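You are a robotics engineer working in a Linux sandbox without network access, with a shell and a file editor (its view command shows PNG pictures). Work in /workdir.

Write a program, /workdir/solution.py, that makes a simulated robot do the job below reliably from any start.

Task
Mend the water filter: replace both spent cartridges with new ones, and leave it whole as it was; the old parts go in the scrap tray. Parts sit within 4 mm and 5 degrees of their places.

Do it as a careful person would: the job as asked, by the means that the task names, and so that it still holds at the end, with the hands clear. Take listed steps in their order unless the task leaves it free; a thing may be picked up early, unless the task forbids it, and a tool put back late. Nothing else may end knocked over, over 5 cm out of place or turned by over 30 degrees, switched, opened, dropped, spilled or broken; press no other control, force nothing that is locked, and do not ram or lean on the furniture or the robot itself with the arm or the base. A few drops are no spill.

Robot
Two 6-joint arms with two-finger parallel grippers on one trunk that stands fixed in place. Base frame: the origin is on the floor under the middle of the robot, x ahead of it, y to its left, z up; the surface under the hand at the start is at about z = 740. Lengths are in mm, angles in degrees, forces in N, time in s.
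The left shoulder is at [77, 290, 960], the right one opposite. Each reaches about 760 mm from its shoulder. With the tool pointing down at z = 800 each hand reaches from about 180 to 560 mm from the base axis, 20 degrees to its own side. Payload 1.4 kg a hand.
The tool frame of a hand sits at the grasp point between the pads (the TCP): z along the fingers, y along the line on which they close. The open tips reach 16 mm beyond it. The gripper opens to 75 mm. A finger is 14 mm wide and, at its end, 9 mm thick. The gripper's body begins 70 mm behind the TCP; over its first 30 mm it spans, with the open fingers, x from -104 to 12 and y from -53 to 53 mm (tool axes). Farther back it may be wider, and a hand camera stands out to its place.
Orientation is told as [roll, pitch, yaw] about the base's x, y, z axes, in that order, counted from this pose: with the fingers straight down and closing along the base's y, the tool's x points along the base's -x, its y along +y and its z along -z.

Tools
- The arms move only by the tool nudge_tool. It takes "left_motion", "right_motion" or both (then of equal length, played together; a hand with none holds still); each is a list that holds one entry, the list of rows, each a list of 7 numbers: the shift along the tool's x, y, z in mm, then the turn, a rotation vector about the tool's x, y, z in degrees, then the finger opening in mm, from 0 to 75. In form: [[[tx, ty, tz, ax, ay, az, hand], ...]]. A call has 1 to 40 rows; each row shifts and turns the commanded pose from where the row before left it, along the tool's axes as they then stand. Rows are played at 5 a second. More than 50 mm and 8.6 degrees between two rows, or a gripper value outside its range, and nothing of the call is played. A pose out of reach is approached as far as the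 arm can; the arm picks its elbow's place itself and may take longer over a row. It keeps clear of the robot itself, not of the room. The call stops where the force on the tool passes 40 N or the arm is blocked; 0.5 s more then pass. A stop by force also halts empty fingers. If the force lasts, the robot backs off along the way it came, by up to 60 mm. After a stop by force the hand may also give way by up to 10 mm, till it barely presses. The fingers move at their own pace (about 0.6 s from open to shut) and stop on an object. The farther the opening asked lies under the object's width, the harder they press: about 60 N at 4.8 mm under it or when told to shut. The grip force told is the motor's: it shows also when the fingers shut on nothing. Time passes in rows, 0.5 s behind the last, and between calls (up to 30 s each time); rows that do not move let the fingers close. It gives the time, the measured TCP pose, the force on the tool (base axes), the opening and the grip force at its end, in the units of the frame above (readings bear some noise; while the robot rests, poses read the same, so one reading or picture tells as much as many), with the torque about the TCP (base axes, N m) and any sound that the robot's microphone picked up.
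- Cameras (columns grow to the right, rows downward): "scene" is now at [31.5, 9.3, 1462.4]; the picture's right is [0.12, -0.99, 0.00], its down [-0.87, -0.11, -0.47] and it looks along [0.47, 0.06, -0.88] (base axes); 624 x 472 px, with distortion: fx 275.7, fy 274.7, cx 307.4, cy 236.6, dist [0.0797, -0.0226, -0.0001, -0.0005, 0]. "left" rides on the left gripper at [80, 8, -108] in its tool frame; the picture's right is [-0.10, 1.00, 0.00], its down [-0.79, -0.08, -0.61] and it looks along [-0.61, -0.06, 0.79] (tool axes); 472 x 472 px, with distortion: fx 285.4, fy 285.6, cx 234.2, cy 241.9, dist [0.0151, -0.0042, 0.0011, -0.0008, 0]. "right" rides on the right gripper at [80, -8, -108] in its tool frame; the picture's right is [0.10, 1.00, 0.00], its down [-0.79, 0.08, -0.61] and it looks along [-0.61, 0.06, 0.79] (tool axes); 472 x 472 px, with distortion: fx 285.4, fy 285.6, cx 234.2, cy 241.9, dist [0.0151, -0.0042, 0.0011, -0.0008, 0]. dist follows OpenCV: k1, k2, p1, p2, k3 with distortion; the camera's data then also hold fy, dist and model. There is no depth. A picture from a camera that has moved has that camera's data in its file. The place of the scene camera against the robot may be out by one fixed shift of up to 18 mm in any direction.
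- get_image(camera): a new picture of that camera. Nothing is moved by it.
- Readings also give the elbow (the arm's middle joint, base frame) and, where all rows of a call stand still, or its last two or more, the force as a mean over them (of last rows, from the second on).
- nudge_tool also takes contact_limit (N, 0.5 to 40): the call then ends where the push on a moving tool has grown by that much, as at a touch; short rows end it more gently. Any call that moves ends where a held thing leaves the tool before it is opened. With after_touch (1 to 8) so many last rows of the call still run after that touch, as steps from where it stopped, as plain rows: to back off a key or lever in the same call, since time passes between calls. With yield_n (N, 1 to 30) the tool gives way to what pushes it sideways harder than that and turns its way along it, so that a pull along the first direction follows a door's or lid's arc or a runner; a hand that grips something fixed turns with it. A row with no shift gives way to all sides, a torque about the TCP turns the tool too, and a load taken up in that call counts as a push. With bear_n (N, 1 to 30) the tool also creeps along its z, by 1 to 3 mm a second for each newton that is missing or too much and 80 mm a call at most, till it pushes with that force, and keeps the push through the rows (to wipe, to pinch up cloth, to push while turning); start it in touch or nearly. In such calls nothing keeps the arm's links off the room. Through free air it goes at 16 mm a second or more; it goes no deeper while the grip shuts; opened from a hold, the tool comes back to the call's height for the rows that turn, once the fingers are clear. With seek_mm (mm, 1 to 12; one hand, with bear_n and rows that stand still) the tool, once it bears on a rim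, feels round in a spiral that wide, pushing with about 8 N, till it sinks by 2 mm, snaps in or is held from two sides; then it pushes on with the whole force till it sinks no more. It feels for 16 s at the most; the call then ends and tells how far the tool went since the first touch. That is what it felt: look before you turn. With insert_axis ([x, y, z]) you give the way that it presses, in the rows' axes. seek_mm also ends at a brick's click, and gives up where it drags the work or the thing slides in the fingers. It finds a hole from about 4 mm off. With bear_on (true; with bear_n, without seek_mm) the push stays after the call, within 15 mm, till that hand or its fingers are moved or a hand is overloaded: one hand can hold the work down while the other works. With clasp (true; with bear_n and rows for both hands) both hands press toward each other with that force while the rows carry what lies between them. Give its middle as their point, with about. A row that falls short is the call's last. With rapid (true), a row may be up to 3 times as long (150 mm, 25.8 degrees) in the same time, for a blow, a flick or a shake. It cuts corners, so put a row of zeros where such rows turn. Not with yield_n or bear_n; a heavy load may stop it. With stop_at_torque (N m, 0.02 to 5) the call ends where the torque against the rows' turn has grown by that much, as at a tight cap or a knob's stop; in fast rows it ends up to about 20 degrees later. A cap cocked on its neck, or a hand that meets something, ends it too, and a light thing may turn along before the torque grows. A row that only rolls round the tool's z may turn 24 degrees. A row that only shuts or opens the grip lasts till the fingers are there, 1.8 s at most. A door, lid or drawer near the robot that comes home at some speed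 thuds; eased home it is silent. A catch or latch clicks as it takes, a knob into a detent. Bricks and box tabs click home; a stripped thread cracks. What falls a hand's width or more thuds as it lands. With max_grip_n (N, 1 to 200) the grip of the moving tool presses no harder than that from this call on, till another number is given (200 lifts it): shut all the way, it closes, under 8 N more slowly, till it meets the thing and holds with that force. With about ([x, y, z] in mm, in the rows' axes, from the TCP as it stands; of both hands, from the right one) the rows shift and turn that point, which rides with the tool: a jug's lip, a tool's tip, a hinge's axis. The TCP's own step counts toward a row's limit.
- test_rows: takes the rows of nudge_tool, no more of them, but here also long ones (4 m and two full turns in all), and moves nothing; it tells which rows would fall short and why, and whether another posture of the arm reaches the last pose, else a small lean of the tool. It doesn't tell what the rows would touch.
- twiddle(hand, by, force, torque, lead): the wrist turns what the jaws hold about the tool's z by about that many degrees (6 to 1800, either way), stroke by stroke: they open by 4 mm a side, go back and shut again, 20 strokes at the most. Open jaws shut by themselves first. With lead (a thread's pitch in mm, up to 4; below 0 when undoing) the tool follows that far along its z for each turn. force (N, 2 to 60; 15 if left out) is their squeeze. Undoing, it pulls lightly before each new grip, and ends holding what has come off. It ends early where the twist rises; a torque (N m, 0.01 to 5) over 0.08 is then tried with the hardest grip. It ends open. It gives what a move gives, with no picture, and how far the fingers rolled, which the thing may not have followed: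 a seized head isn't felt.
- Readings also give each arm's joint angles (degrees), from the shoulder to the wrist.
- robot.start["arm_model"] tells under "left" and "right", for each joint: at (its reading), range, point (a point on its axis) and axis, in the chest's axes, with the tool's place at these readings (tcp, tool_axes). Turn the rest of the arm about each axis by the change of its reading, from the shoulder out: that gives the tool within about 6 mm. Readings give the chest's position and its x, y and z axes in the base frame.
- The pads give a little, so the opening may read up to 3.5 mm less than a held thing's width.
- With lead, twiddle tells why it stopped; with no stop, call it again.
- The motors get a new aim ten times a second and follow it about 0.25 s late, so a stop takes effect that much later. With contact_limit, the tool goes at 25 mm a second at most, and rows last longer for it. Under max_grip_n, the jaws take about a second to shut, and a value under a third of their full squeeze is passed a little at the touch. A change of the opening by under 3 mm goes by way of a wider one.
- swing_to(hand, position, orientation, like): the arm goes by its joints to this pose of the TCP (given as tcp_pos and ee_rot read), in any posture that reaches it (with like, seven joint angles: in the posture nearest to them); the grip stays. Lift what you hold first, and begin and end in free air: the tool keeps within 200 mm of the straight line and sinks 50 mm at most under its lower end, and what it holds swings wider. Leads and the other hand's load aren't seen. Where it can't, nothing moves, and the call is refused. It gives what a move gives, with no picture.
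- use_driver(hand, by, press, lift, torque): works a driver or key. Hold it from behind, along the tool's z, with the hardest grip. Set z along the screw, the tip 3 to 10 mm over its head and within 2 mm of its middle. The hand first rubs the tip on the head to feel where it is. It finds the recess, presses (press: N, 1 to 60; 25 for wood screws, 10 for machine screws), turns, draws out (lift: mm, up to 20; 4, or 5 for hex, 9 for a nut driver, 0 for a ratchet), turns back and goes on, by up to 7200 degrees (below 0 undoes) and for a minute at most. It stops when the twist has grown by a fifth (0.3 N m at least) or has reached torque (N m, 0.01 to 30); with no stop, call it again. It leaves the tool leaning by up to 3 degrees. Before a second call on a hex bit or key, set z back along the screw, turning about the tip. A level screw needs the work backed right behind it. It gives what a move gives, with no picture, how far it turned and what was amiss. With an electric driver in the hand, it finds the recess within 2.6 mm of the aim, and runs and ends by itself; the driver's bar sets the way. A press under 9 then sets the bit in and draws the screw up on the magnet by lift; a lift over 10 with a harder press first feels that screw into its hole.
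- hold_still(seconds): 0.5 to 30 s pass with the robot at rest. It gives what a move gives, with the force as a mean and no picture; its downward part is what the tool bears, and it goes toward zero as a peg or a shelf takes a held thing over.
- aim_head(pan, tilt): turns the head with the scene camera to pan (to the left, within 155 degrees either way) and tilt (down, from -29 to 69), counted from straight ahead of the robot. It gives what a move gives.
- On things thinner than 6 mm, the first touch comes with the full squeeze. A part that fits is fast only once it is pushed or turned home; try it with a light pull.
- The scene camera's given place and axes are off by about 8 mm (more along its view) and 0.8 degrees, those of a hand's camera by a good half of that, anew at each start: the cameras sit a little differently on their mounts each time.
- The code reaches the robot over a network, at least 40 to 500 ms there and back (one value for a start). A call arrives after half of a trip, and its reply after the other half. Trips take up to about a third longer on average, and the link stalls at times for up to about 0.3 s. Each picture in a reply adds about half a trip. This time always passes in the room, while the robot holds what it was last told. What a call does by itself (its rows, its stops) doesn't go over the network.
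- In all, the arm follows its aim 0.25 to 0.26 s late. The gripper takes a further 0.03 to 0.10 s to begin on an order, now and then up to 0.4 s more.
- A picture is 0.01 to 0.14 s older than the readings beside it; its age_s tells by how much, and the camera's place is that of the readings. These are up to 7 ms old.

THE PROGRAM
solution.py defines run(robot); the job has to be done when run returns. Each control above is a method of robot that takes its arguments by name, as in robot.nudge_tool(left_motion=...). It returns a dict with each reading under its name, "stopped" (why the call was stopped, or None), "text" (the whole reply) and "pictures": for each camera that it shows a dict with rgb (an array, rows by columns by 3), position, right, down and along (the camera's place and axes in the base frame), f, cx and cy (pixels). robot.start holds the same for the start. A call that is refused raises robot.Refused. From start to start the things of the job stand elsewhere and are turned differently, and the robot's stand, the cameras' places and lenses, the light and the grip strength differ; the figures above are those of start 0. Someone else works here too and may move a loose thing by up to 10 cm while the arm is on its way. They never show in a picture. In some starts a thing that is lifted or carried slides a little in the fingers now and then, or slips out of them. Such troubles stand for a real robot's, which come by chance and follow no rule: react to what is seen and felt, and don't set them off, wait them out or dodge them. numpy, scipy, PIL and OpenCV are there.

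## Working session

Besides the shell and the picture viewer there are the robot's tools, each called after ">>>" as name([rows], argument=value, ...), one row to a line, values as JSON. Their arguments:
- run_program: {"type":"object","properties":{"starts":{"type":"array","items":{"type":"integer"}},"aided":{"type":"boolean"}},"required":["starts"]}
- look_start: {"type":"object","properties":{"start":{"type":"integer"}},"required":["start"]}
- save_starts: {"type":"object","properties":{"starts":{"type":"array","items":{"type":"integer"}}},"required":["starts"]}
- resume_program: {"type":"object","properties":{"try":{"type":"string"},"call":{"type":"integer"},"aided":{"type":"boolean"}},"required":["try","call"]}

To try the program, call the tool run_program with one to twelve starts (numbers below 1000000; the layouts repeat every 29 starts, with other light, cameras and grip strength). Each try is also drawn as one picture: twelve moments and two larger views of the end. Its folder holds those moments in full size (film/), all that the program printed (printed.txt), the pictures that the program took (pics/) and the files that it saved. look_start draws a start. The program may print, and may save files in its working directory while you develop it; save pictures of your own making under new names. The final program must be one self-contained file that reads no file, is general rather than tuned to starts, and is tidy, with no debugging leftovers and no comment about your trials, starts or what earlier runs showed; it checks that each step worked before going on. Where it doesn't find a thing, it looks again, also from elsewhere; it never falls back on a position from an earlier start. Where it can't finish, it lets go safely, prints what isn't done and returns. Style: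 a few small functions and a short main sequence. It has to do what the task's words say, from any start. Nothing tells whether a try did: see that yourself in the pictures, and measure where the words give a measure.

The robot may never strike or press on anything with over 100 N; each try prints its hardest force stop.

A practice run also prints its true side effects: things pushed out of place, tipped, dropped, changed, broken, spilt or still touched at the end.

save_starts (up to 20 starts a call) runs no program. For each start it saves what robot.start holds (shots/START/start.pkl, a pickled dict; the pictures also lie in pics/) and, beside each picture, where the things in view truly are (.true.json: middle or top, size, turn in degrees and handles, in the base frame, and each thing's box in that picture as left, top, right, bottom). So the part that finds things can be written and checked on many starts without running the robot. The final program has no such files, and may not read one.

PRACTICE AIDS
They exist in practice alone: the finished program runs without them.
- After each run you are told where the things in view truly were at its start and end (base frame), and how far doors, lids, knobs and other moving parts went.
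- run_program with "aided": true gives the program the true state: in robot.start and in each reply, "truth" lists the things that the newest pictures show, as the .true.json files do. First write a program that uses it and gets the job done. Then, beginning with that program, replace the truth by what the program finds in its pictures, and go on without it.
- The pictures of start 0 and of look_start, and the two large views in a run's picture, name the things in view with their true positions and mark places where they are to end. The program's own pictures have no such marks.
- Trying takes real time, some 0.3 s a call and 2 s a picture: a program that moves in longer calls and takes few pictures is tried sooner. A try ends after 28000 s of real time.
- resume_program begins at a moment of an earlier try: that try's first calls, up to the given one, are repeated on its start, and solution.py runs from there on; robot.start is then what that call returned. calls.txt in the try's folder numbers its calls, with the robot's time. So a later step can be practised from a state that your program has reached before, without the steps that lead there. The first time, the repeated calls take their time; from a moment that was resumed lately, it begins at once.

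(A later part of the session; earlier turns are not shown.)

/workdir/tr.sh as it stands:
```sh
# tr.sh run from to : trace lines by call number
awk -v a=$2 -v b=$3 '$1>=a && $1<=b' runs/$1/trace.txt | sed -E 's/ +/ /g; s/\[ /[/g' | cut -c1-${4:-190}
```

```bash
cd /workdir && cat src/p8.py
```

```text
# ---------------------------------------------------------------- handling
# A grip is a tool pose counted from the thing; passing is the cost of handing it on from there.
# A goal is a pose of the thing counted from its support; it comes down onto it from the height rise.

Grip = namedtuple("Grip", "cost pose width passing")
Goal = namedtuple("Goal", "cost support pose rise")
SPINS = np.array([turn(z=angle) for angle in range(0, 360, 15)])
ASIDES = (0, -8, 8, -17, 17)
STANDING = shift(z=100.5)
THICKNESS = 43
MAKESHIFT = 8
FAR = 340
RISE, HOOD_RISE = 55, 126


def hood_grips():
    """By the ends or by the flanks of the handle; the odd tilts serve a hood that has fallen over."""
    tilts = [(tilt, abs(tilt - 25) / 30) for tilt in range(10, 61, 10)]
    tilts += [(tilt, MAKESHIFT) for tilt in (-50, -40, 75, 90)]
    return [Grip(cost + extra, tool_at((0, 0, 135), heading, tilt) @ shift(z=-7), width, np.inf)
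            for heading, width, cost in ((90, 59, 0), (-90, 59, 0), (0, 13, 0.5), (180, 13, 0.5))
            for tilt, extra in tilts]


def cartridge_grips():
    """Under the cap, best so deep that it has room to slide; or round the middle, which suits one that lies.

    In a deep grip at a large tilt, the hand would hide the cap from its camera.
    """
    depths = (27, 0, 45), (21, 0.9, 70), (14, 2, 70)
    tilts = (15, 0.7), (25, 0.3), (35, 0), (45, 0.3), (55, 1.8), (70, 2.3)
    high = [Grip(cost + extra, tool_at((0, 0, -depth), 0, tilt) @ shift(x=2), THICKNESS, 12)
            for depth, cost, most in depths for tilt, extra in tilts if tilt <= most]
    low = [Grip(1.5, tool_at((0, 0, -50), 0, sign * tilt) @ shift(2, 0, -4), THICKNESS, 6)
           for tilt in (50, 65, 80, 95, 110, 125) for sign in (1, -1)]
    return high + low


def grips(name):
    """The ways to hold a thing, and the turns about its axis that leave it the same."""
    return (hood_grips(), SPINS[:1]) if name == "hood" else (cartridge_grips(), SPINS)


def opening_for(width):
    return min(width + 19, 75)


def second_grips(name, held, costs):
    """The (cost, grip, spin) with which another hand can take hold of a thing that sits at this pose in a hand."""
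    holds, spins = grips(name)
    ours = [solid for pose in backed(np.eye(4), 0, 35) for solid in hand_bulk(pose, opening_for(THICKNESS))]
    options = [(cost + crowding(gap(ours, hand_bulk(held @ spin @ grip.pose, opening_for(THICKNESS)))), grip, spin)
               for grip, cost in zip(holds, costs) if cost < np.inf for spin in spins]
    return [option for option in options if option[0] < np.inf]


def offers(side):
    """Tool poses in which a hand may hold a thing out to the other one."""
    points = list(itertools.product((340, 420), (-80, 0, 80), (990, 1050)))
    ways = itertools.product(points, range(-90, 1, 30), range(10, 91, 20), range(-120, 121, 30))
    return np.array([tool_at(point, heading * SIDES[side], tilt) @ turn(z=roll)
                     for point, heading, tilt, roll in ways])


def shoves(place):
    """Ways to slide or turn a lying hood: the places that it passes, the fingers' (point, turn), their force down."""
    middle = shift(*apply(place, (0, 0, 62))[:2], TABLE) @ turn(z=bearing(place[:3, 2]))
    for side, sense, size in itertools.product(range(0, 360, 90), (-1, 0, 1), (25, 50, 75)):
        face = middle @ turn(z=side)
        pivot = face @ shift(y=-100 * sense)
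        steps = [turn(z=sense * step) if sense else shift(x=-1.5 * step) for step in np.linspace(0, size, 6)]
        motions = pivot @ np.array(steps) @ inv(pivot)
        pushes = [face @ shift(100, 45 * sense, 58), *(motions @ face @ shift(72, 45 * sense, 58))]
        yield motions @ place, [(push[:3, 3], to_six(inv(face) @ push)[5] - sense * size / 2) for push in pushes], 0


def drags(place):
    """Like shoves, but the fingertips bear on top of the hood and draw it toward the robot."""
    top = np.r_[apply(place, (0, 0, 62))[:2], TABLE + 75]
    for way, size in itertools.product(range(120, 241, 30), (70, 130, 190)):
        steps = apply(turn(z=way), box(np.linspace(0, size, 7), [0], [0]))
        start = top + apply(turn(z=way), (40, 0, 0))
        yield np.array([shift(*step) @ place for step in steps]), [(start + step, 0) for step in steps], 6


def delivery(room, grip, width, goals):
    """The cost of the best goal for a thing held with this grip, and its index."""
    places = {support: room.map.place(support) for support in {goal.support for goal in goals}}
    paths = backed([places[goal.support] @ goal.pose @ grip for goal in goals], 0, 70, 0)
    paths[:, 2, 2, 3] += goals[0].rise
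    return room.best([goal.cost for goal in goals], paths, opening_for(width) - 6)


class Job:
    """Finds things, picks them up and puts them down. One thing is handled at a time."""

    def __init__(self, robot):
        self.robot, self.map = robot, Map(robot.start)
        self.sight = Sight(robot, self.map)
        self.arms = {side: Arm(robot, self.map, side) for side in SIDES}
        self.troubles, self.grip, self.origin, self.eyes = 0, None, None, []

    def whim(self, *shape):
        """Costs by chance, so that a step is tried in another way after each trouble."""
        return CHANCE.random(shape) * 0.6 * self.troubles

    def room(self, side, without=None):
        """The room of an arm while the other one rests."""
        return Room(self.map, side, without, [REST[OTHER[side]]])

    def face(self, side, point, aside=0, others=None, distance=0):
        """Aim a hand's camera at a point, with the other arm at these poses or at rest; gives whether it could."""
        heading = bearing(point - shoulder(side)) + aside
        views = list(itertools.product((0, 12, 25, 40, 55), (170, 220, 280, 340), (-40, -20, 0, 20, 40)))
        poses = [tool_at(point, heading + swing, tilt) @ shift(0.4 * (back - 170), 0, -back)
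                 for tilt, back, swing in views]
        costs = np.abs(np.array(views) - (40 if others else 25, distance, 0)) @ (1 / 30, 1 / 100, 1 / 20)
        costs += 2 * self.whim(len(views))
        index = Room(self.map, side, None, others or [REST[OTHER[side]]]).best(costs, backed(poses, 0, -30), 75)[1]
        if index is not None:
            if not others:
                self.arms[OTHER[side]].rest()
            self.arms[side].travel(poses[index])
        return index is not None

    def nearest_free(self, point):
        """The hand to look at a point with: an empty one, if there is one."""
        return min(SIDES, key=lambda side: (bool(self.map.load(side)), norm(point - shoulder(side))))

    def outlooks(self, names):
        """Bring a camera to one viewpoint after the other, and name it."""
        known = [name for name in names if name in self.map.carrier]
        points = [apply(self.map.place(name), kind_of(name).looks[0][0].mean(0)) for name in known]
        for point, distance in itertools.product(points, (0, FAR)):
            if self.face(self.nearest_free(point), point, distance=distance):
                yield self.nearest_free(point)
        for arm in self.arms.values():
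            arm.rest()
        yield "scene"
        table = box((330, 530), (220, 20, -200, -430, -660), [TABLE + 40])
        points += sorted(table, key=lambda spot: norm(spot - points[0]) if points else -spot[1])
        aside, distance = ((0, FAR), (35, 0), (-35, FAR))[self.troubles % 3]
        for point in points:
            if self.face(self.nearest_free(point), point, aside, distance=distance):
                yield self.nearest_free(point)

    def find(self, *names):
        """Look around until the map is sure of these things."""
        def missing():
            return [name for name in names if name not in self.map.carrier or name in self.sight.doubted]

        outlooks = self.outlooks(missing())
        for stray in itertools.count(190, 30):
            if not missing():
                return
            camera = next(outlooks, None)
            if not camera:
                raise Trouble("not found: " + ", ".join(missing()))
            self.sight.look(camera, missing(), stray)

    def watch(self, name):
        """Look with the cameras that are on the work; gives whether a thing was seen."""
        seen = {name} & {thing for camera in self.eyes for thing in self.sight.look(camera, [name])}
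        self.sight.doubted -= seen
        return bool(seen)

    def home_in(self, arm, aim, stages, name):
        """Go through the poses aim(stage), looking after each one that a thing is where it was taken to be."""
        watched = "filter" if self.map.carrier.get(name) == "filter" else name
        for stage in stages:
            pose = aim(stage)
            arm.move(pose)
            arm.settle(pose, max(1.2, stage / 20))
            if not self.watch(watched) and watched and stage == stages[0]:
                self.sight.doubted.add(watched)
            miss = to_six(inv(pose) @ aim(stage))
            if watched in self.sight.doubted or norm(miss[:3]) > 10 + stage / 8 or norm(miss[3:]) > 10:
                raise Trouble(f"{watched or arm.held()} is not where it was taken to be")

    def grasp(self, arm, name, grip, spin):
        """Close a hand on a thing."""
        def aim(back):
            return self.map.place(name) @ spin @ grip.pose @ shift(z=-back)

        arm.jaws(opening_for(grip.width))
        arm.travel(aim(80))
        self.eyes = [arm.side]
        self.home_in(arm, aim, (80, 35), name)
        arm.move(aim(0), 10)
        arm.settle(aim(0), 1.2)
        self.grip = grip
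        arm.jaws(0)
        if abs(self.map.width[arm.side] - grip.width) > 4:
            arm.jaws(opening_for(grip.width))
            self.sight.doubted.add(name)
            raise Trouble(f"the hand did not get hold of {name}")
        self.map.take(name, arm.side, grip.pose)

    def onward(self, side, name, goals):
        """What it costs a hand to bring a thing to its goals, for each grip."""
        room = self.room(side, name)
        return np.array([grip.cost + delivery(room, grip.pose, grip.width, goals)[0] for grip in grips(name)[0]])

    def over_filter(self, name):
        return norm((self.map.place(name) - self.map.place("filter"))[:2, 3]) < 70

    def holds(self, side, name, rise, onward):
        """Each (cost, grip, spin) with which a hand may take a thing where it is, lift it and get it to its goals.

        A cartridge that lies against something is met off its middle, so that a finger rolls it clear.
        """
        (holds, spins), room = grips(name), self.room(side, name)
        if name != "hood" and lean(self.map.place(name)) > 75:
            spins = np.vstack([spins @ shift(y=aside) for aside in ASIDES])
        for grip, rest in zip(holds, onward[side]):
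            paths = backed(self.map.place(name) @ spins @ grip.pose, 0, 40, 80, 0)
            paths[:, 3, 2, 3] += rise
            costs = norm(spins[:, :3, 3], axis=1) / 3 + self.whim(len(spins))
            cost, index = room.best(costs, paths, opening_for(grip.width))
            if cost < np.inf and rest > grip.passing:
                takers = second_grips(name, inv(grip.pose), onward[OTHER[side]])
                rest = min([rest] + [grip.passing + taker[0] for taker in takers])
            cost += rest + self.whim()
            if cost < np.inf:
                yield cost, grip, spins[index]

    def pick(self, name, goals):
        """Take a thing with the hand and grip that suit both where it is and where it is to go."""
        self.find(name)
        rise = HOOD_RISE if name == "hood" and self.over_filter(name) else RISE
        onward = {side: self.onward(side, name, goals) for side in SIDES}
        options = [(*hold, side) for side in SIDES for hold in self.holds(side, name, rise, onward)]
        if not options:
            if name == "hood" and lean(self.map.place(name)) > 60:
                self.shove_hood(onward)
            self.sight.doubted.add(name)
            raise Trouble(f"no hand can take {name}")
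        _, grip, spin, side = min(options, key=lambda option: option[0])
        self.arms[OTHER[side]].rest()
        self.grasp(self.arms[side], name, grip, spin)
        self.origin = Goal(MAKESHIFT, None, self.map.place(name), rise)
        self.lift(self.arms[side], rise)

    def prospect(self, room, places, onward):
        """The cost of sliding the hood through these places: it is to end on the table, where it can be taken."""
        others = self.map.bulk(set(self.map.carrier) - {"hood"})
        gaps = np.array([gap([apply(place, solid) for solid in kind_of("hood").bulk], others) for place in places])
        middle = apply(places[-1], (0, 0, 70))
        if gaps.min() < min(gaps[0], 0) - 12 or self.sight.bareness(middle, 55) < 0.75:
            return np.inf
        taking = room.best(onward, backed([places[-1] @ grip.pose for grip in hood_grips()], 0, 40, 80), 75)[0]
        remote = abs(norm((middle - shoulder(room.side))[:2]) - 400) / 20
        return min(taking, 35) + remote + np.clip(15 - gaps, 0, None).mean() / 2 + self.whim()

    def shove_hood(self, onward):
        """Push a hood that no hand can take as it lies to where one can, or at least out into the open."""
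        middle = apply(self.map.place("hood"), (0, 0, 70))
        arm = self.arms[self.nearest_free(middle)]
        if self.face(arm.side, middle):
            self.sight.look(arm.side, ["hood"])
        room, heading, options = self.room(arm.side, "hood"), bearing(middle - shoulder(arm.side)), []
        for places, pushes, force in [*shoves(self.map.place("hood")), *drags(self.map.place("hood"))]:
            cost = self.prospect(room, places, onward[arm.side])
            for swing, tilt in itertools.product((-45, 0, 45), (8, 22, 33)):
                path = [tool_at(point, heading + swing, tilt) @ turn(z=-angle) @ shift(x=6) for point, angle in pushes]
                options.append((cost, places[-1], force, [shift(z=RISE) @ path[0], *path, shift(z=RISE) @ path[-1]]))
        costs, ends, forces, paths = map(np.array, zip(*options))
        index = room.best(costs, paths, 0)[1]
        if index is not None:
            above, *path, away = paths[index]
            arm.jaws(2)
            arm.travel(above)
            self.sight.doubted.add("hood")
            arm.move(path[0], 8)
            arm.sweep(path, 8, forces[index])
            arm.move(away)
            self.map.set("hood", np.full(6, 6), ends[index])
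            arm.jaws(75)

    def lift(self, arm, rise):
        """Lift what a hand has just taken straight up; a cartridge in its socket needs a pull."""
        start = arm.pose()
        self.touch()
        for height in (25, rise):
            arm.move(shift(z=height) @ start, 8)
        if arm.pose()[2, 3] - start[2, 3] < rise - 20:
            raise Trouble(f"{arm.held()} does not come up")

    def meeting(self, giver, taker, name, goals):
        """The best pose for a giving hand, with the grip and spin for the taking one."""
        held = self.map.pose(name)
        pairs = second_grips(name, held, self.onward(taker, name, goals))
        poses = offers(giver)
        takes = np.array([held @ spin @ grip.pose for _, grip, spin in pairs]).reshape(-1, 4, 4)
        paths = backed(poses[:, None] @ takes, 0, 40, 80)
        room, own = self.room(giver), backed(poses, 0, 80)
        costs = np.array([pair[0] for pair in pairs]) + self.whim(*paths.shape[:2])
        ranks = room.strain(own).max(1) + (costs + self.room(taker).strain(paths).max(2)).min(1, initial=np.inf)
        best = np.inf, None
        for k in np.argsort(ranks)[:80]:
            if ranks[k] < best[0] - 0.5:
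                first = room.best(0, own[k:k + 1], 75, self.arms[giver].load())[0]
                beside = Room(self.map, taker, name, [poses[k]])
                cost, index = beside.best(costs[k] + first, paths[k], opening_for(THICKNESS))
                best = (cost, (poses[k], *pairs[index][1:])) if cost < best[0] else best
        if best[0] == np.inf:
            raise Trouble(f"{name} cannot be passed to the other hand")
        return best[1]

    def hand_over(self, name, goals):
        """Pass a cartridge to the other hand, in the air over the table."""
        giver = self.arms[self.map.carrier[name]]
        taker = self.arms[OTHER[giver.side]]
        pose, grip, spin = self.meeting(giver.side, taker.side, name, goals)
        taker.rest()
        giver.travel(pose)
        self.sight.look(giver.side)
        self.grasp(taker, name, grip, spin)
        giver.jaws(opening_for(THICKNESS))
        giver.move(giver.pose() @ shift(z=-80))

    def deliverer(self, name, goals):
        """Get a thing into a hand that reaches one of its goals; gives the arm and that goal."""
        if not goals:
            raise Trouble(f"there is no place for {name}")
        if self.map.carrier.get(name) not in SIDES:
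            self.pick(name, goals)
        for passes_left in (2, 1, 0):
            arm = self.arms[self.map.carrier[name]]
            self.sight.look(arm.side)
            index = delivery(self.room(arm.side), inv(self.map.pose(name)), self.grip.width, goals)[1]
            if index is not None:
                return arm, goals[index]
            if not passes_left or name == "hood":
                raise Trouble(f"{name} cannot be brought to its place")
            self.hand_over(name, goals)

    def bring(self, name, goals, stages):
        """Bring a thing down over its best goal, through these heights; gives the arm and its aim by height.

        Over the filter or the tray, the other hand's camera watches from the side.
        """
        arm, goal = self.deliverer(name, goals)

        def aim(height):
            return shift(z=height) @ self.map.place(goal.support) @ goal.pose @ inv(self.map.pose(name))

        self.arms[OTHER[arm.side]].rest()
        arm.travel(aim(goal.rise))
        self.eyes, point = [arm.side], apply(shift(z=-20) @ aim(0) @ self.map.pose(name), foot_of(name) + (0, 0, 70))
        if goal.support and self.face(OTHER[arm.side], point, 0, [aim(goal.rise), aim(0), aim(0) @ shift(z=-70)]):
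            self.eyes.append(OTHER[arm.side])
        self.home_in(arm, aim, (goal.rise, *stages), goal.support)
        return arm, aim

    def touch(self):
        """Allow for the filter or the tray being nudged by a thing in a hand."""
        held = self.map.bulk(self.map.load("left") + self.map.load("right"))
        for name in ("filter", "tray"):
            if held and gap(self.map.bulk([name]), held) < 15:
                self.map.loosen(name, NUDGED)

    def release(self, arm):
        """Open a hand, draw it back and look at what it let go of."""
        name = arm.held()
        self.touch()
        self.map.let_go(name)
        arm.jaws(opening_for(self.grip.width) - 6)
        arm.move(arm.pose() @ shift(z=-70))
        if not self.watch(name):
            self.sight.doubted.add(name)
        self.find(name)

    def set_down(self, name, goals):
        """Put a thing down at one of its goals, and let go once it bears there."""
        arm, aim = self.bring(name, goals, [15])
        if abs(arm.press(aim, -3, [3])) > 7:
            self.sight.bare[norm((GRID - self.map.place(name)[:3, 3])[:, :2], axis=1) < 40] = False
            raise Trouble(f"{name} does not come to rest where it should")
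        self.release(arm)

    def lose(self, name):
        """Take it that a thing which has slipped out of a hand is somewhere under it."""
        fall = np.vstack(self.map.bulk([name]))[:, 2].min() - TABLE - HOOD_SEAT[2, 3] * self.over_filter(name)
        self.map.set(name, np.full(6, 6), shift(z=-fall) @ self.map.place(name))
        self.sight.doubted.add(name)

    def recover(self):
        """After a trouble: note what has slipped away and get the hands clear."""
        self.touch()
        for arm in self.arms.values():
            arm.anchor()
            if arm.opening == 0:
                arm.jaws(0)
            if arm.held() and abs(self.map.width[arm.side] - self.grip.width) > 4:
                self.lose(arm.held())
            if not arm.held() and arm.opening == 0:
                arm.jaws(opening_for(self.grip.width))
            arm.back_off()
```

```bash
cd /workdir && cat src/p9.py
```

```text
# ----------------------------------------------------------------- the job

SEARCH = [(0, 0), (-3, 0), (3, 0), (0, -3), (0, 3), (-6, 0), (6, 0)]
HOOD_HOME = Goal(0, "filter", HOOD_SEAT, HOOD_RISE)
TRIES = 9
REGRIP = (2, 4)


def survey(job):
    """Find everything, and let each hand learn its errors by looking at the filter."""
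    checked = {side: job.sight.check_camera(side) for side in SIDES}
    for arm in job.arms.values():
        arm.rest()
    job.sight.look("scene", ["tray", "filter", "leaflet", "holder"] + FRESH)
    job.find("filter")
    for side, aside in itertools.product(SIDES, (-25, 25)):
        if job.face(side, apply(job.map.place("filter"), (0, 0, 60)), aside):
            checked[side] = checked[side] or job.sight.check_camera(side)
            job.sight.look(side, ["filter", "leaflet", "holder", "tray"] + FRESH)
    if not job.sight.tuned.issuperset(SIDES):
        raise Trouble("a hand's camera does not find the filter")
    job.arms["right"].rest()
    job.sight.look("right", ["tray"])
    job.find("tray", "leaflet", *FRESH)


def free_spots(job, name):
    """Goals on the bare table, well away from everything else."""
    others = job.map.bulk(set(job.map.carrier) - {name})
    radius, stance = (75, np.eye(4)) if name == "hood" else (25, STANDING)
    edge, spots = max(job.map.place(other)[1, 3] for other in ("filter", "holder") if other in job.map.carrier), []
    for point in GRID[np.all(GRID[:, :2] % 40 == 0, axis=1) & (GRID[:, 1] < edge)]:
        if job.sight.bareness(point, radius + 20) > 0.95:
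            room = gap([lathe((radius, 0), (radius, 140), count=12) + point], others)
            spots += [(100 / room + norm(point - job.map.place("filter")[:3, 3]) / 400, *point)] if room > 20 else []
    return [Goal(cost, None, shift(*point) @ spin @ stance, RISE)
            for cost, *point in sorted(spots)[:25] for spin in SPINS[::2]]


def hood_spots(job):
    """Free spots for the hood; those are best from which a hand can easily put it back."""
    onward = {side: job.onward(side, "hood", [HOOD_HOME]) for side in SIDES}
    rooms, holds = [job.room(side) for side in SIDES], np.array([grip.pose for grip in hood_grips()])

    def way_back(goal):
        paths = backed(goal.pose @ holds, 0, 90)
        return min((room.strain(paths).max(1) + onward[room.side]).min() for room in rooms)

    return [goal._replace(cost=goal.cost + np.clip(way_back(goal), 3, 15)) for goal in free_spots(job, "hood")]


def tray_spots(job, name):
    """Goals in the tray: a cartridge leans on its low edge so that it lies down in a free lane, or it stands."""
    others = [apply(inv(job.map.place("tray")), solid) for solid in job.map.bulk(set(job.map.carrier) - {name})]

    def room(pose):
        return gap([apply(pose, solid) for solid in kind_of(name).bulk], others)

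    goals = []
    for angle, back, lane in ((90, 35, 38), (-90, 35, 38), (0, 27, 50), (180, 27, 50)):
        for side, slant in itertools.product((-1, 0, 1), (50, 62, 75)):
            foot = turn(z=angle) @ shift(-back, side * lane, 4.5)
            pose, lying = (foot @ turn(y=tip) @ shift(-21.6, 0, 84) for tip in (slant, 90))
            squeeze = max(0, 2 - room(pose), -room(lying))
            cost = (75 - slant) / 40 + 2 * (side == 0) + 0.5 * (back < 30) + squeeze / 3
            goals += [Goal(cost, "tray", pose @ spin, RISE) for spin in SPINS[::12] if squeeze < 9]
    spots = [shift(x, y, 4.5) @ STANDING for x in (-37, 0, 37) for y in (-52, 0, 52)]
    return goals + [Goal(5 + max(0, 3 - room(spot)) / 2, "tray", spot @ spin, RISE)
                    for spot in spots if room(spot) > -11 for spin in SPINS[::2]]


def offset(job, name, seat):
    """How far a part is from a seat on the filter: aside and up in mm, and in degrees."""
    miss = inv(job.map.place("filter") @ seat) @ job.map.place(name)
    spun = abs((bearing(miss[:3, 0]) + 90) % 180 - 90) if name == "hood" else 0
    return norm(miss[:2, 3]), abs(miss[2, 3]), max(lean(miss), spun)


def mount(job, name, seats):
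    """Note that a part now sits on the filter, if the pictures bear that out."""
    seat = min(seats, key=lambda seat: offset(job, name, seat))
    if np.greater(offset(job, name, seat), (5, 4.5, 3)).any():
        raise Trouble(f"{name} does not sit right")
    job.map.set(name, np.zeros(6), job.map.place("filter") @ seat, "filter")


def put_back(job, name):
    """Set a held thing down on a free spot, or else where it was taken from."""
    job.set_down(name, free_spots(job, name) + [job.origin])


def park_hood(job):
    job.set_down("hood", hood_spots(job))
    if lean(job.map.place("hood")) > 8:
        raise Trouble("the hood does not stand upright")


def take_off_hood(job):
    job.find("hood")
    room = gap(job.map.bulk(["hood"]), job.map.bulk(set(job.map.carrier) - {"hood"}))
    if job.map.carrier["hood"] or room < 60:
        park_hood(job)


def scrap(job, name):
    def in_tray():
        x, y, z = apply(inv(job.map.place("tray")) @ job.map.place(name), (0, 0, -46))
        return not job.map.carrier[name] and abs(x) < 55 and abs(y) < 70 and z < 65

    job.find("tray", name)
    if not in_tray():
        job.set_down(name, tray_spots(job, name))
    if not in_tray():
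        raise Trouble(f"{name} is not in the tray")


def press_home(job, arm, aim):
    """Press a cartridge in; gives whether it clicked. One that sinks in with no click needs a new grip."""
    if arm.press(aim, 8, (5, 9, 13, 17, 21, 25)) < 7 and "snap" not in arm.heard:
        job.release(arm)
        raise Trouble("the cartridge did not click")
    return "snap" in arm.heard


def lower_home(job, arm, aim):
    """Lower the hood over the plinth; gives whether it went all the way down."""
    return arm.press(aim, -5, [4]) < 5


def seat(job, name, seats, goals, stages, lower):
    """Bring a part onto the filter; where it lands beside its seat, try a little aside."""
    arm, aim = job.bring(name, goals, stages)
    for along, across in SEARCH:
        aside = shift(*apply(turn(z=bearing(arm.pose()[:3, 2])), (along, across, 0)))
        arm.move(aside @ aim(stages[-1]))
        arm.settle(aside @ aim(stages[-1]), 0.8, apply(job.map.pose(name), foot_of(name)))
        if lower(job, arm, lambda height: aside @ aim(height)):
            job.release(arm)
            return mount(job, name, seats)
        job.touch()
        arm.move(aside @ aim(stages[-1] + 8))
        job.watch("filter")
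    raise Trouble(f"{name} does not go into its place")


def next_fresh(job):
    """The new cartridge to fit next: one that is on its way, else one that stands."""
    left = [name for name in FRESH if job.map.carrier[name] != "filter"]
    job.find("filter", *left)
    begun = [name for name in left if job.map.carrier[name] or job.over_filter(name)]
    return min(begun or left, key=lambda name: lean(job.map.place(name)) > 20)


def install(job):
    name = next_fresh(job)
    if job.troubles in REGRIP and job.map.carrier[name] in SIDES:
        put_back(job, name)
    empty = [socket for socket in SOCKETS if all(offset(job, part, socket)[0] > 10 for part in job.map.load("filter"))]
    goals = [Goal(rank, "filter", socket @ spin, RISE) for rank, socket in enumerate(empty) for spin in SPINS]
    seat(job, name, empty, goals, [35, 22], press_home)


def put_on_hood(job):
    """Put the hood back the way round that it was; the other way is a last resort.

    It is first stood on the table if it has fallen over, or after repeated troubles.
    """
    job.find("filter", "hood")
    if job.troubles in REGRIP or lean(job.map.place("hood")) > 25:
        park_hood(job)
    goals = [HOOD_HOME]
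    if job.troubles > min(REGRIP):
        goals.append(Goal(MAKESHIFT, "filter", HOOD_SEAT @ turn(z=180), HOOD_RISE))
    seat(job, "hood", [HOOD_SEAT], goals, [100, 50, 20], lower_home)


def persist(job, step, *names):
    """Do a step, and again after a trouble; gives the last trouble if it never worked."""
    for count in range(TRIES):
        job.troubles = count
        try:
            if count:
                job.recover()
            return step(job, *names)
        except (Trouble, job.robot.Refused, ValueError, cv2.error) as trouble:
            reason = str(trouble)
    return reason


def let_go(job):
    """Set down whatever is still in a hand, and take the hands clear."""
    job.recover()
    for arm in job.arms.values():
        if arm.held():
            put_back(job, arm.held())
    for arm in job.arms.values():
        arm.rest()


def check_tray(job):
    for name in SPENT:
        scrap(job, name)


def run(robot):
    steps = [("find the parts", survey),
             ("take off the hood", take_off_hood),
             ("scrap the first spent cartridge", scrap, SPENT[0]),
             ("scrap the second spent cartridge", scrap, SPENT[1]),
             ("fit the first new cartridge", install),
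             ("fit the second new cartridge", install),
             ("put the hood back", put_on_hood),
             ("check the tray", check_tray)]
    job = Job(robot)
    for done, (_, *step) in enumerate(steps):
        trouble = persist(job, *step)
        if trouble:
            print(f"Gave up: {trouble}. Not done: " + ", ".join(words for words, *_ in steps[done:]) + ".")
            break
    trouble = persist(job, let_go)
    if trouble:
        print(f"The hands are not clear: {trouble}.")
```

```bash
cd /workdir && cat src/p6.py src/p7.py && cat dev.py | head -150
```

```text
# ---------------------------------------------------------------- planning

FURNITURE = [box((-500, 1200), (-1500, 1500), (0, TABLE)), box((-70, 168), (-445, 445), (0, 890)),
             box((-70, 70), (-55, 55), (0, 1500))]
UNSEEN = {"filter": box((150, 900), (-900, 900), (0, 920)), "leaflet": box((590, 900), (-900, 900), (0, 1500))}
OTHER = {"left": "right", "right": "left"}
DETOURS = [(25, 10, 0), (55, 15, 0), (55, 45, 0), (125, 0, 0), (125, 0, 35), (170, 30, 35), (25, 90, 0), (160, 130, 0)]
CHANCE = np.random.default_rng(0)


class Room:
    """What an arm has to keep clear of: furniture, things (without one), the other arm (at these poses)."""

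    def __init__(self, world, side, without=None, others=None):
        self.map, self.side = world, side
        solids = FURNITURE + [UNSEEN[name] for name in UNSEEN if name not in world.carrier]
        solids += world.bulk([name for name in world.carrier if name != without and world.carrier[name] != side])
        normals = np.vstack([ConvexHull(solid).equations[:, :3] for solid in solids if len(solid) <= 8])
        self.directions = np.vstack([DIRECTIONS, np.unique(-normals.round(3), axis=0)])
        for pose in others or [world.place(OTHER[side])]:
            solids += arm_bulk(OTHER[side], pose, world.width[OTHER[side]])
        self.bottoms = -extents(solids, -self.directions)

    def gap(self, pose, opening, load=()):
        """The room around the arm at this tool pose, and around the solids that it holds."""
        *solids, upper_arm = arm_bulk(self.side, pose, opening)
        reaches = extents(solids + [apply(pose, solid) for solid in load], self.directions)
        return min((self.bottoms[None] - reaches[:, None]).max(2).min(), gap([apply(pose, CAMERA)], [upper_arm]))

    def strain(self, poses):
        """The cost of tool poses for nearing the joints' limits and for a twisted wrist; infinite beyond reach."""
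        q = angles(self.side, inv(self.map.foot(self.side)) @ poses) - self.map.numbers(self.side + " joints")
        slack = np.minimum(q - LOWEST, HIGHEST - q)
        limits = (6 / (np.abs(slack) + 4) + np.clip(15 - slack, 0, 15) ** 2 / 40).sum(-1)
        twist = (((q[..., 4:] - (90, 0)) / (70, 140)) ** 2).sum(-1)
        return np.where(slack.min(-1) < 1.5, np.inf, limits + twist)

    def best(self, costs, paths, opening, load=()):
        """The cheapest of several paths of tool poses, as (cost, index); the cost is infinite if none will do."""
        costs, best = costs + self.strain(paths).max(1), (np.inf, None)
        for index in np.argsort(costs):
            room = 20.0
            for pose in paths[index]:
                if costs[index] + crowding(room) < best[0]:
                    room = min(room, self.gap(pose, opening, load))
            if costs[index] + crowding(room) < best[0]:
                best = costs[index] + crowding(room), index
        return best

    def route(self, goal, opening, load):
        """Joint readings that lead from where the arm is to a tool pose, with as much room as can be had."""
        ends = [self.map.joints[self.side], self.map.reading(self.side, goal)]
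        poses = [self.map.tool(self.side, q) for q in ends]
        tight = [(pose[:3, 3], min(self.gap(pose, opening, load), 35)) for pose in poses]

        def free(start, end, share):
            steps = joint_steps(start, end, 2.0)
            for q in steps[::-4] + steps[-3::-4] + steps[-2::-2]:
                pose = self.map.tool(self.side, q)
                need = min([35] + [room + 0.25 * max(norm(pose[:3, 3] - point) - 15, 0) for point, room in tight])
                if self.gap(pose, opening, load) < min(need * share, need - 2):
                    return False
            return True

        for share in (0.75, 0.5, 0.3):
            branches = [[ends[0]]], [[ends[1]]]
            for via in self.detours(*ends):
                paths = [next((path + [via] for path in known if free(path[-1], via, share)), None)
                         for known in branches]
                if all(paths):
                    stops = paths[0] + paths[1][-2::-1]
                    return [q for leg in zip(stops, stops[1:]) for q in joint_steps(*leg, 4.5)] or ends[1:]
                for path, known in zip(paths, branches):
                    known += [path] if path else []
        raise Trouble(f"the {self.side} arm finds no free way")

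    def detours(self, start, end):
        """Postures to go by: the start itself, then ones over the straight way, then ones beside it.

        Those come first that keep a load low and over the table; with the fingers raised, the arm reaches higher.
        """
        yield start
        way = [self.map.tool(self.side, q) for q in np.linspace(start, end, 11)]
        level = max(way[0][2, 3], way[-1][2, 3])
        poses = [shift(-back, 0, level + up - pose[2, 3]) @ pose @ turn(y=-raised)
                 for up, back, raised in DETOURS for pose in (way[5], way[0], way[-1])]
        poses += [shift(*CHANCE.uniform((-0.8, -0.7, 0), (0.3, 0.7, 1)) * size)
                  @ way[np.clip(CHANCE.integers(-5, 15), 0, 10)] for size in range(60, 260, 4)]
        for pose in poses:
            yield np.clip(self.map.reading(self.side, pose), LOWEST + 2, HIGHEST - 2)


def crowding(room):
    """The cost of having only so much room."""
    return np.inf if room < 2 else max(12 / room - 0.6, 0)


def joint_steps(start, end, step):
    """Postures from start to end, without the start; the wrist may turn faster than the arm."""
    count = int(np.ceil(np.max(np.abs(end - start) / (1, 1, 1, 1.5, 1.5, 1.8)) / step))
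    return [start + (end - start) * k / count for k in range(1, count + 1)]


# -------------------------------------------------------------------- arms

FRICTION = np.array([0.25, 1.0, 0.8, 0.8, 0.55, 0.55])
FINE = np.array([0.08, 0.1, 0.12, 0.2, 0.2, 0.3])
STIFFNESS = np.radians([80, 80, 80, 10, 10, 10])
REST = {side: tool_at((250, 420 * sign, 1040), 30 * sign, 10) for side, sign in SIDES.items()}


class Arm:
    """Moves a tool to true poses. Each joint's command leads its aim by what friction and load hold back."""

    def __init__(self, robot, world, side):
        self.robot, self.map, self.side = robot, world, side
        self.command, self.opening, self.heard = read_tool(robot.start, side), 75.0, ""
        self.lead = np.array([-FRICTION, FRICTION])

    def pose(self):
        return self.map.place(self.side)

    def held(self):
        return next(iter(self.map.load(self.side)), None)

    def send(self, aims):
        """Command these joint angles one after the other."""
        poses = [self.command]
        for q in aims:
            poses += between(poses[-1], chain(self.side, q)[0], 48, 8.4)
        for k in range(0, len(poses) - 1, 40):
            part = poses[k:k + 41]
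            rows = [[*to_six(inv(start) @ end).tolist(), self.opening] for start, end in zip(part, part[1:])]
            reply = self.robot.nudge_tool(**{self.side + "_motion": [rows]})
            self.map.note(reply)
            self.command, self.heard = part[-1], self.heard + reply.get("heard", "")
            if reply["stopped"] or "out of reach" in reply["text"]:
                self.command = read_tool(reply, self.side)
                raise Trouble(f"the {self.side} arm was stopped")

    def anchor(self):
        """Aim the arm at where it stands; after a stop, the robot's own aim is not known."""
        reply = self.robot.hold_still(seconds=0.5)
        position, rotation, joints = (reply[self.side + key] for key in ("_tcp_pos", "_ee_rot", "_joint angles"))
        self.command = read_tool(reply, self.side)
        with suppress(self.robot.Refused):
            reply = self.robot.swing_to(hand=self.side, position=position, orientation=rotation, like=joints)
        self.map.note(reply)

    def bearing_up(self, q, force):
        """The command that has the tool bear this many N upward at these joint angles."""
        return q + levers(self.side, q, (0, 0, 0))[:, 2] * force / STIFFNESS

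    def follow(self, goals, fine=1.0, force=0.0):
        """Pass through these joint readings and come to rest at the last; gives which way each joint went."""
        q, ways, aims = self.map.joints[self.side], np.zeros(6), []
        weight = kind_of(self.held()).weight if self.held() else 0
        for goal in goals:
            going = np.abs(goal - q) > FINE * fine
            ways, q = np.where(going, np.sign(goal - q), ways), np.where(going, goal, q)
            rest = self.bearing_up(goal, weight - force) + self.lead.mean(0)
            aims.append(rest + ways * np.ptp(self.lead, axis=0) / 2)
        self.send(aims + aims[-1:] * 2 + [rest])
        return ways

    def sweep(self, poses, step, force=0.0):
        """Go along the straight lines from each pose to the next, bearing down with this many N."""
        way = [pose for leg in zip(poses, poses[1:]) for pose in between(*leg, step)]
        self.follow([self.map.reading(self.side, pose) for pose in way], force=force)

    def move(self, pose, step=20.0):
        """Go to a pose in a straight line."""
        self.sweep([self.pose(), pose], step)

    def settle(self, pose, within=1.5, point=(0, 0, 0)):
        """Correct until a point of the tool is that near to where the pose has it."""
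        goal = self.map.reading(self.side, pose)
        for _ in range(7):
            miss = (apply(self.pose(), point) - apply(pose, point)) * (1, 1, 0.5)
            if max(norm(miss), norm(to_six(inv(pose) @ self.pose())[3:])) < within:
                return
            ways = self.follow([goal], within)
            short = np.clip(goal - self.map.joints[self.side], -0.6, 0.6)
            self.lead += short * np.where(ways == [[-1], [1]], 0.6, 0.3) * np.abs(ways)
            self.lead = np.clip(self.lead, FRICTION * [[-3.5], [-1.5]], FRICTION * [[1.5], [3.5]])

    def load(self):
        """The solids of what the hand holds, in the tool's frame."""
        return [apply(self.map.pose(name), solid) for name in self.map.load(self.side) for solid in kind_of(name).bulk]

    def travel(self, pose):
        """Go to a pose around whatever is in the way."""
        self.follow(Room(self.map, self.side).route(pose, self.map.width[self.side], self.load()))

    def rest(self):
        if norm(self.pose()[:3, 3] - REST[self.side][:3, 3]) > 40:
            self.travel(REST[self.side])

    def back_off(self):
        """Get out from between things: upward with a load, else backward."""
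        room, pose = Room(self.map, self.side), self.pose()
        ways = [] if self.held() else [pose @ shift(z=-back) for back in (30, 60, 90)]
        ways += [shift(z=up) @ pose for up in range(20, 170, 20)]
        ways = [pose] + [way for way in ways if room.strain(way) < np.inf]
        way = max(ways, key=lambda way: min(room.gap(way, self.map.width[self.side], self.load()), 15))
        if way is not pose:
            self.move(way)

    def push(self, force, pose):
        """Press down with this many N where a held thing stands, keeping the tool turned as in this pose."""
        foot = apply(self.map.pose(self.held()), foot_of(self.held()))
        q = self.map.reading(self.side, shift(*apply(self.pose(), foot) - apply(pose, foot)) @ pose)
        with suppress(Trouble):
            self.send([self.bearing_up(q, -force) + self.lead.mean(0)] * 4)

    def press(self, aim, height, forces):
        """Lower a held thing to aim(height) and press ever harder, till it clicks or plainly stands on a rim.

        Gives how far it has stayed over aim(0).
        """
        self.heard = ""
        self.move(aim(height), 4)
        for force in forces:
            self.push(force, aim(0))
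            if "snap" in self.heard or force > 5 and self.pose()[2, 3] - aim(0)[2, 3] > 11:
                break
        self.push(0, aim(0))
        return self.pose()[2, 3] - aim(0)[2, 3]

    def jaws(self, opening):
        self.opening = float(opening)
        self.send([angles(self.side, self.command)] * 4)


"""development wrapper: logs calls, traces steps, saves overlays"""
from off import *
import os,traceback
def pack(r):
    r=dict(r)
    if r.get('pictures'): r['pictures']={c:{**p,'rgb':cv2.imencode('.png',p['rgb'])[1]} for c,p in r['pictures'].items()}
    return r
def unpack(r):
    r=dict(r)
    if r.get('pictures'): r['pictures']={c:{**p,'rgb':cv2.imdecode(p['rgb'],1)} for c,p in r['pictures'].items()}
    return r
class Rec:
    def __init__(s,robot): s.r=robot;s.start=robot.start;s.Refused=robot.Refused;s.log=[('start',{},pack(robot.start))];s.last=robot.start;s.truth=None
    def __getattr__(s,n):
        def f(**k):
            if len(s.log)>G.limit: raise RuntimeError('call limit')
            try: r=getattr(s.r,n)(**k)
            except s.Refused as e: say('!! REFUSED',e);s.log.append((n,k,{'refused':str(e)}));raise
            s.log.append((n,k,pack(r)))
            if n!='get_image':
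                s.last=r
                if r['stopped'] or r.get('heard') or 'reach' in r['text'] or 'short' in r['text']: say('!!',r['stopped'],r.get('heard'),r['text'][:300].split('time_s')[0].replace('\n',' ') if not r.get('heard') or r['stopped'] else '')
            if 'truth' in r: s.truth=r['truth']
            return r
        return f
    def save(s): pickle.dump(s.log,open('log.pkl','wb'));pickle.dump(G.states,open('states.pkl','wb'))
class G: states={};limit=450;rob=None;out=None;depth=0;ov=True;job=None
def say(*a):
    print('%3d %4.0f %s'%(len(G.rob.log)-1,G.rob.last['time_s'],' '*G.depth),*a,file=G.out,flush=True)
def ps(p): return '(%.0f,%.0f,%.0f t%.0f h%.0f)'%(*p[:3,3],180-lean(p),bearing(p[:3,2]))
def hp(s): p=s.map.place('hood');return '%s h%.0f l%.0f'%(apply(p,(0,0,69.5)),bearing(p[:3,2]),lean(p))
def wrap(owner,name,before=None,after=None):
    f=getattr(owner,name)
    def g(*a,**k):
        if before: say(name,before(*a,**k))
        G.depth+=bool(before)
        try: r=f(*a,**k)
        except (Trouble,ValueError,cv2.error) as t:
            if before and not getattr(t,'said',0):
                say('TROUBLE',t if isinstance(t,Trouble) else 'CRASH '+repr(t));t.said=1
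                if not isinstance(t,Trouble): traceback.print_exc()
            raise
        finally: G.depth-=bool(before)
        if after: say('='+name,after(r,*a,**k))
        return r
    g.__name__=name;setattr(owner,name,g)
def force(a): return 'F%s w%.1f'%(np.round(G.rob.last[a.side+'_wrist_force']).astype(int),a.map.width[a.side])
def miss(a,p): return '%s miss %s %s'%(a.side[0],a.pose()[:3,3]-p[:3,3],to_six(inv(p)@a.pose())[3:])+' '+force(a)
def looked(r,s,camera,wanted=(),stray=0):
    m=s.map;n=len(G.rob.log)-1
    if G.ov: cv2.imwrite('ov/%03d.jpg'%n,overlay(s,1),[1,88])
    d=[]
    for k in m.carrier:
        if k in r and m.carrier[k]!='filter':
            P=m.place(k);e=P[:3,3]-G.before[k][:3,3] if k in G.before else None
            d.append(k[:2]+k[-1]+('NEW(%.0f,%.0f,%.0f l%.0f)'%(*P[:3,3],lean(P)) if e is None else '(%.0f,%.0f,%.0f|%.0f)'%(*e,norm(to_six(inv(P)@G.before[k])[3:5])) if norm(e)>1.5 else '')+('[in hand %s l%.0f]'%(inv(m.pose(k))[:3,3],lean(P)) if m.carrier[k] else ''))
    t=''
    if G.rob.truth:
        E=errors(m,G.rob.truth);c=E['filter'][0]*(1,1,0) if 'filter' in E else 0
        t=' ERR '+fmt({k:(e-c,a) for k,(e,a) in E.items() if k in r and (norm(e-c)>4 or abs(a)>2.5)})
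    return camera+' '+' '.join(d)+(' DOUBT %s'%s.doubted if s.doubted else '')+t
def install():
    f=Sight.look
    def look(s,camera,wanted=(),stray=190):
        G.states[len(G.rob.log)]=pickle.dumps((s.map,s.doubted,camera,list(wanted)))
        G.before={k:s.map.place(k) for k in s.map.carrier};return f(s,camera,wanted,stray)
    Sight.look=look
    wrap(Sight,'look',None,looked);wrap(Sight,'check_camera',None,lambda r,s,side:'%s %s %s'%(side,r,s.map.mean[s.map.slot[side+' camera']]))
    for n in 'survey take_off_hood scrap install put_on_hood let_go'.split(): wrap(lib,n,lambda job,*a:(setattr(G,'job',job),' '.join(a))[1])
    wrap(lib,'mount',lambda job,name,seats:'%s %s'%(name,[np.round(offset(job,name,s),1) for s in seats]))
    for n in 'pick hand_over'.split(): wrap(Job,n,lambda s,name,*a:name)
    wrap(Job,'grasp',lambda s,arm,name,grip,spin:'%s %s %s grip %s'%(arm.side,name,ps(s.map.place(name)@spin@grip.pose),ps(grip.pose)))
    wrap(Job,'release',lambda s,arm:'%s at %s lean %.0f'%(arm.held(),s.map.place(arm.held())[:3,3],lean(s.map.place(arm.held()))))
    wrap(Job,'recover',lambda s:'');wrap(Job,'shove_hood',lambda s,o:hp(s),lambda r,s,o:hp(s))
    wrap(Arm,'travel',None,lambda r,a,p:ps(p)+' '+miss(a,p));wrap(Arm,'move',None,lambda r,a,p,*k,**kk:ps(p)+' '+miss(a,p))
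    wrap(Arm,'settle',None,lambda r,a,p,*k,**kk:miss(a,p));wrap(Arm,'jaws',None,lambda r,a,o:'%s %s'%(o,force(a)))
    wrap(Arm,'push',None,lambda r,a,f,*k:'%s z%.1f %s'%(f,a.pose()[2,3],force(a)))
install()
def main(robot,out=None,ov=True):
    G.rob=Rec(robot);G.out=out or open('trace.txt','w');G.ov=ov;os.makedirs('ov',exist_ok=True);t=time.process_time()
    try: lib.run(G.rob)
    except Exception: traceback.print_exc(file=G.out);traceback.print_exc(limit=-3)
    finally:
        if not out: G.rob.save();print(*[' '.join(l.split()[:1]+l.split()[3:])[:60]+';' for l in open('trace.txt') if 'TROUBLE' in l][:12])
        print('calls',len(G.rob.log),'t',G.rob.last['time_s'],'cpu %.0f'%(time.process_time()-t))
class Replay:
    class Refused(Exception): pass
    class End(BaseException): pass
    def __init__(s,run,stop=None):
        s.L=pickle.load(open(f'/workdir/runs/{run}/log.pkl','rb'))[:stop and stop+1];s.start=unpack(s.L[0][2]);s.k=0
    def __getattr__(s,n):
        def f(**k):
            s.k+=1
            if s.k>=len(s.L): raise s.End()
            m,kk,r=s.L[s.k]
            if m!=n or set(kk)!=set(k) or n=='get_image' and kk!=k: print('DIVERGED at',s.k,n,m);raise s.End()
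            if 'refused' in r: raise s.Refused(r['refused'])
            return unpack(r)
        return f
def replay(run,stop=None,quiet=True):
    os.chdir('/tmp')
    try: main(Replay(run,stop),open('/tmp/trace.txt','w') if quiet else sys.stdout,False)
    except Replay.End: pass
    os.chdir('/workdir');return G.job

def state(run,call):
    """a Sight as it was before the look at this call"""
    L=pickle.load(open(f'/workdir/runs/{run}/log.pkl','rb'));m,d,c,w=pickle.loads(pickle.load(open(f'/workdir/runs/{run}/states.pkl','rb'))[call])
    S=Sight(Fake(unpack(L[call][2])),m);S.doubted=d;S.tuned|=set(SIDES) if call>16 else set()
    class R: log=[0]*(call+1);last={'time_s':0};truth=L[call][2].get('truth')
    G.rob=R;G.out=sys.stdout;G.ov=False
    return S,c,w

def resume(robot,m,bare=None,skip=(),stop=None):
    """go on from a resumed moment with a map from a traced run"""
    class Start:
        start=dict(robot.start)
    J=lib.Job
    def make(rob):
        job=J.__new__(J);job.robot=rob;job.map=m;job.sight=Sight(rob,m);job.sight.tuned|=set(SIDES)
        job.arms={s:Arm(rob,m,s) for s in SIDES};job.troubles=0;job.grip=hood_grips()[0];job.origin=None;job.eyes=[]
        for s in SIDES:
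            r=rob.swing_to(hand=s,position=list(rob.start[s+'_tcp_pos']),orientation=list(rob.start[s+'_ee_rot']))
        m.note(r);G.job=job
        if bare is not None: job.sight.bare|=bare
        job.sight.doubted.add('hood');return job
    lib.Job=make;lib.survey=lambda job:job.sight.look('scene',['hood']) and None
    for n in skip: setattr(lib,n,lambda *a:None)
    main(robot)
```

```bash
cd /workdir && cat fuzz2.py; cat sim.sh; ls runs | tail -30; sh tr.sh 052_start262 170 225 150
```

```text
"""kinematic test: a cartridge that has rolled against something"""
from fuzz import *
import collections
def trial(seed):
    P=layout(seed);g=np.random.default_rng(seed+999);t=P['tray'][:3,3];n='fresh 2';del P[n]
    def G_(p): return min(gap(blk(n,p),blk(b,P[b])) for b in P)
    while 1:
        a=g.uniform(0,360) if g.random()<.5 else g.choice([0,90,180,270])+bearing(P['filter'][:3,0])+g.normal(0,4)
        p=shift(*t+(g.uniform(-105,160),g.uniform(90,480),0))@turn(z=a)@shift(46,0,22)@turn(y=90)
        if G_(p)<1: continue
        d=g.choice([-2,2])
        for k in range(30):
            if G_(p@shift(y=d))<0: break
            p=p@shift(y=d)
        else: continue
        break
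    near=min(P,key=lambda b:gap(blk(n,p),blk(b,P[b])));P[n]=p;sim.true_poses=lambda i:P
    def run(robot):
        job=lib.Job(robot);job.sight.look('scene')
        for a in job.arms.values(): a.rest()
        job.map.set('hood',np.zeros(6),shift(*t+(50,-250,0)))
        for k,s in enumerate(SPENT): job.map.set(s,np.zeros(6),shift(*t+(-40+80*k,46,26))@turn(x=-90))
        job.map.set('fresh 1',np.zeros(6),job.map.place('filter')@SOCKETS[0],'filter')
        job.notes.append('seed %d at %s %s h%.0f:'%(seed,near,apply(p,(0,0,-46))[:2].round(),bearing(p[:3,2])))
        lib.persist(job,lib.install)
    lib.run=run;sim.main(0)
for s in (range(int(A[1]),int(A[2])) if A[0]=='r' else map(int,A)): trial(s)
export OMP_NUM_THREADS=1; python3 sim.py 8 22 23 26 9 13 0 1 2 3 4 5 6 7 10 > /tmp/a 2>&1 & python3 sim.py 11 12 14 15 16 17 18 19 20 21 24 25 27 28 > /tmp/b 2>&1; wait; cat /tmp/a /tmp/b | sed -E 's/ eye t[0-9]+ h-?[0-9]+/ E/g; s/ h-?[0-9]+//g; s/ l[0-9]+\|/|/g; s/\([-0-9,]+\)//g; s/rows //; s/looks [0-9]+ //; s/ -> t/>/g; s/ t/ /g' | cut -c1-250
050_start224
050_start225
050_start226
050_start227
050_start228
050_start229
051_start230
051_start231
051_start232
051_start233
051_start234
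051_start235
051_start236
051_start237
051_start238
051_start239
051_start240
051_start241
052_start249
052_start250
052_start253
052_start254
052_start255
052_start259
052_start262
052_start265
052_start269
052_start273
052_start283
052_start294
170 385 =look right fir sp2 try let fr1(1,-2,-0|1)[in hand [-1.4 0.2 -28.5] l0] DOUBT {'holder'} ERR 
171 388 =move (485,7,876 t35 h-73) l miss [0.1 0.9 1.7] [0.1 0.2 -0.1] F[-2 2 -1] w42.7
171 388 =settle l miss [0.1 0.9 1.7] [0.1 0.2 -0.1] F[-2 2 -1] w42.7
172 388 =look left fir try let fr1[in hand [-1.1 0.4 -28.5] l0] DOUBT {'holder'} ERR 
173 388 =look right fir sp2 try let fr1[in hand [-1.2 0.4 -28.6] l0] DOUBT {'holder'} ERR 
174 392 =move (486,7,863 t35 h-73) l miss [0.3 0.7 1.6] [0.2 0. 0. ] F[-4 2 -1] w42.7
174 392 =settle l miss [0.3 0.7 1.6] [0.2 0. 0. ] F[-4 2 -1] w42.7
175 392 =look left fir let fr1[in hand [-0.8 0.4 -28.6] l0] DOUBT {'holder'} ERR 
176 392 =look right fir sp2 try let fr1[in hand [-1.1 0.4 -28.5] l1] DOUBT {'holder'} ERR 
177 395 =move (486,7,863 t35 h-74) l miss [1.9 0.9 1.4] [-0.2 0.2 -0. ] F[4 -3 0] w42.7
183 404 =settle l miss [0. 0.1 -0.5] [0. -0. 0.2] F[4 -2 -1] w42.7
184 406 =move (486,7,849 t35 h-74) l miss [1.5 -1.2 6.9] [-0.4 -0.5 0.4] F[-4 1 -1] w42.7
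185 408 =push 5 z852.4 F[-7 3 1] w42.7
186 409 =push 9 z846.8 F[2 -2 4] w42.7
187 411 =push 13 z842.8 F[0 -1 10] w42.7
188 412 !! None snap 
188 412 =push 17 z837.7 F[4 -2 16] w42.7
189 414 =push 0 z841.0 F[7 -4 2] w42.7
189 414 release fresh 1 at [485.8 8.4 869.4] lean 0
190 416 =jaws 56 F[0 -1 0] w56.6
191 418 =move (474,48,898 t36 h-73) l miss [0.2 -2.5 3.7] [-0.1 -0.1 0.2] F[2 -1 0] w56.6
192 418 =look left fir(1,1,-0|0) hod try let fr1 DOUBT {'holder'} ERR hood(-6,-4,1|0) tray(-3,-3,-0|-0)
193 418 =look right fir sp2 try let fr1 DOUBT {'holder'} ERR 
193 418 mount fresh 1 [array([1.2, 0.4, 0.8]), array([73.7, 0.4, 0.8])]
193 418 install 
193 418 pick fresh 2
194 427 =travel (250,-420,1040 t10 h-30) r miss [-1.5 2. 2.5] [-0. -1.3 -0.2] F[-2 2 -3] w56.4
194 427 grasp left fresh 2 (557,153,764 t35 h-41) grip (-2,0,-54 t125 h0)
195 428 =jaws 62 F[3 -2 1] w61.7
196 431 =travel (523,183,830 t35 h-41) l miss [-0.3 2. -0.2] [-0.1 -0.3 0. ] F[1 1 0] w61.7
197 432 =move (523,183,830 t35 h-41) l miss [0.3 -0.2 0.9] [0. -0.3 0.3] F[-3 0 -2] w61.7
197 432 =settle l miss [0.3 -0.2 0.9] [0. -0.3 0.3] F[-3 0 -2] w61.7
198 432 =look left fir let hor fr2 ERR 
199 435 =move (542,166,792 t35 h-42) l miss [1.4 -0.5 4.2] [-0.1 -0.3 0.2] F[-1 1 0] w61.7
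203 441 =settle l miss [-0.1 0.3 0.3] [0.1 0.1 0.1] F[0 0 0] w61.7
204 441 =look left let fr2 ERR 
205 444 =move (557,153,763 t35 h-42) l miss [0.4 0. 1.1] [0. -0.3 0.1] F[-1 2 0] w61.7
205 444 =settle l miss [0.4 0. 1.1] [0. -0.3 0.1] F[-1 2 0] w61.7
206 446 =jaws 0 F[0 0 2] w42.3
207 448 =move (558,153,789 t35 h-42) l miss [-0.9 0.6 -2.8] [0.2 0.4 -0.1] F[1 -1 -1] w42.3
208 450 =move (558,153,819 t35 h-42) l miss [-0. -0.2 -2.4] [0.3 0.3 -0.1] F[2 0 -1] w42.3
209 450 =look left fir let fr2(1,0,-2|0)[in hand [-3. 0.1 -54.6] l90] ERR leaflet(-1,-3,2|0)
209 450 hand_over fresh 2
210 459 !! stopped in row 9 (left hand): the held thing left the tool; the commanded pose is now the measured one None 
210 459 TROUBLE the left arm was stopped
210 459 recover 
213 462 =jaws 0 F[0 0 0] w0.1
214 464 =jaws 62 F[1 1 0] w61.3
216 466 install 
217 469 =travel (499,77,977 t25 h-27) l miss [-1.4 -3.3 1.1] [0.4 -0.6 0.2] F[-3 1 -2] w61.3
218 469 =look left fir let fr2(1,38,-24|130) ERR 
218 469 pick fresh 2
218 469 TROUBLE no hand can take fresh 2
218 469 recover 
222 478 install 
223 480 =travel (532,97,916 t25 h-23) l miss [-2.2 -1.1 -5.5] [0.2 0.7 0.2] F[0 0 0] w61.3
224 480 =look left fir let fr2 ERR 
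224 480 pick fresh 2
224 480 TROUBLE no hand can take fresh 2
224 480 recover 
```

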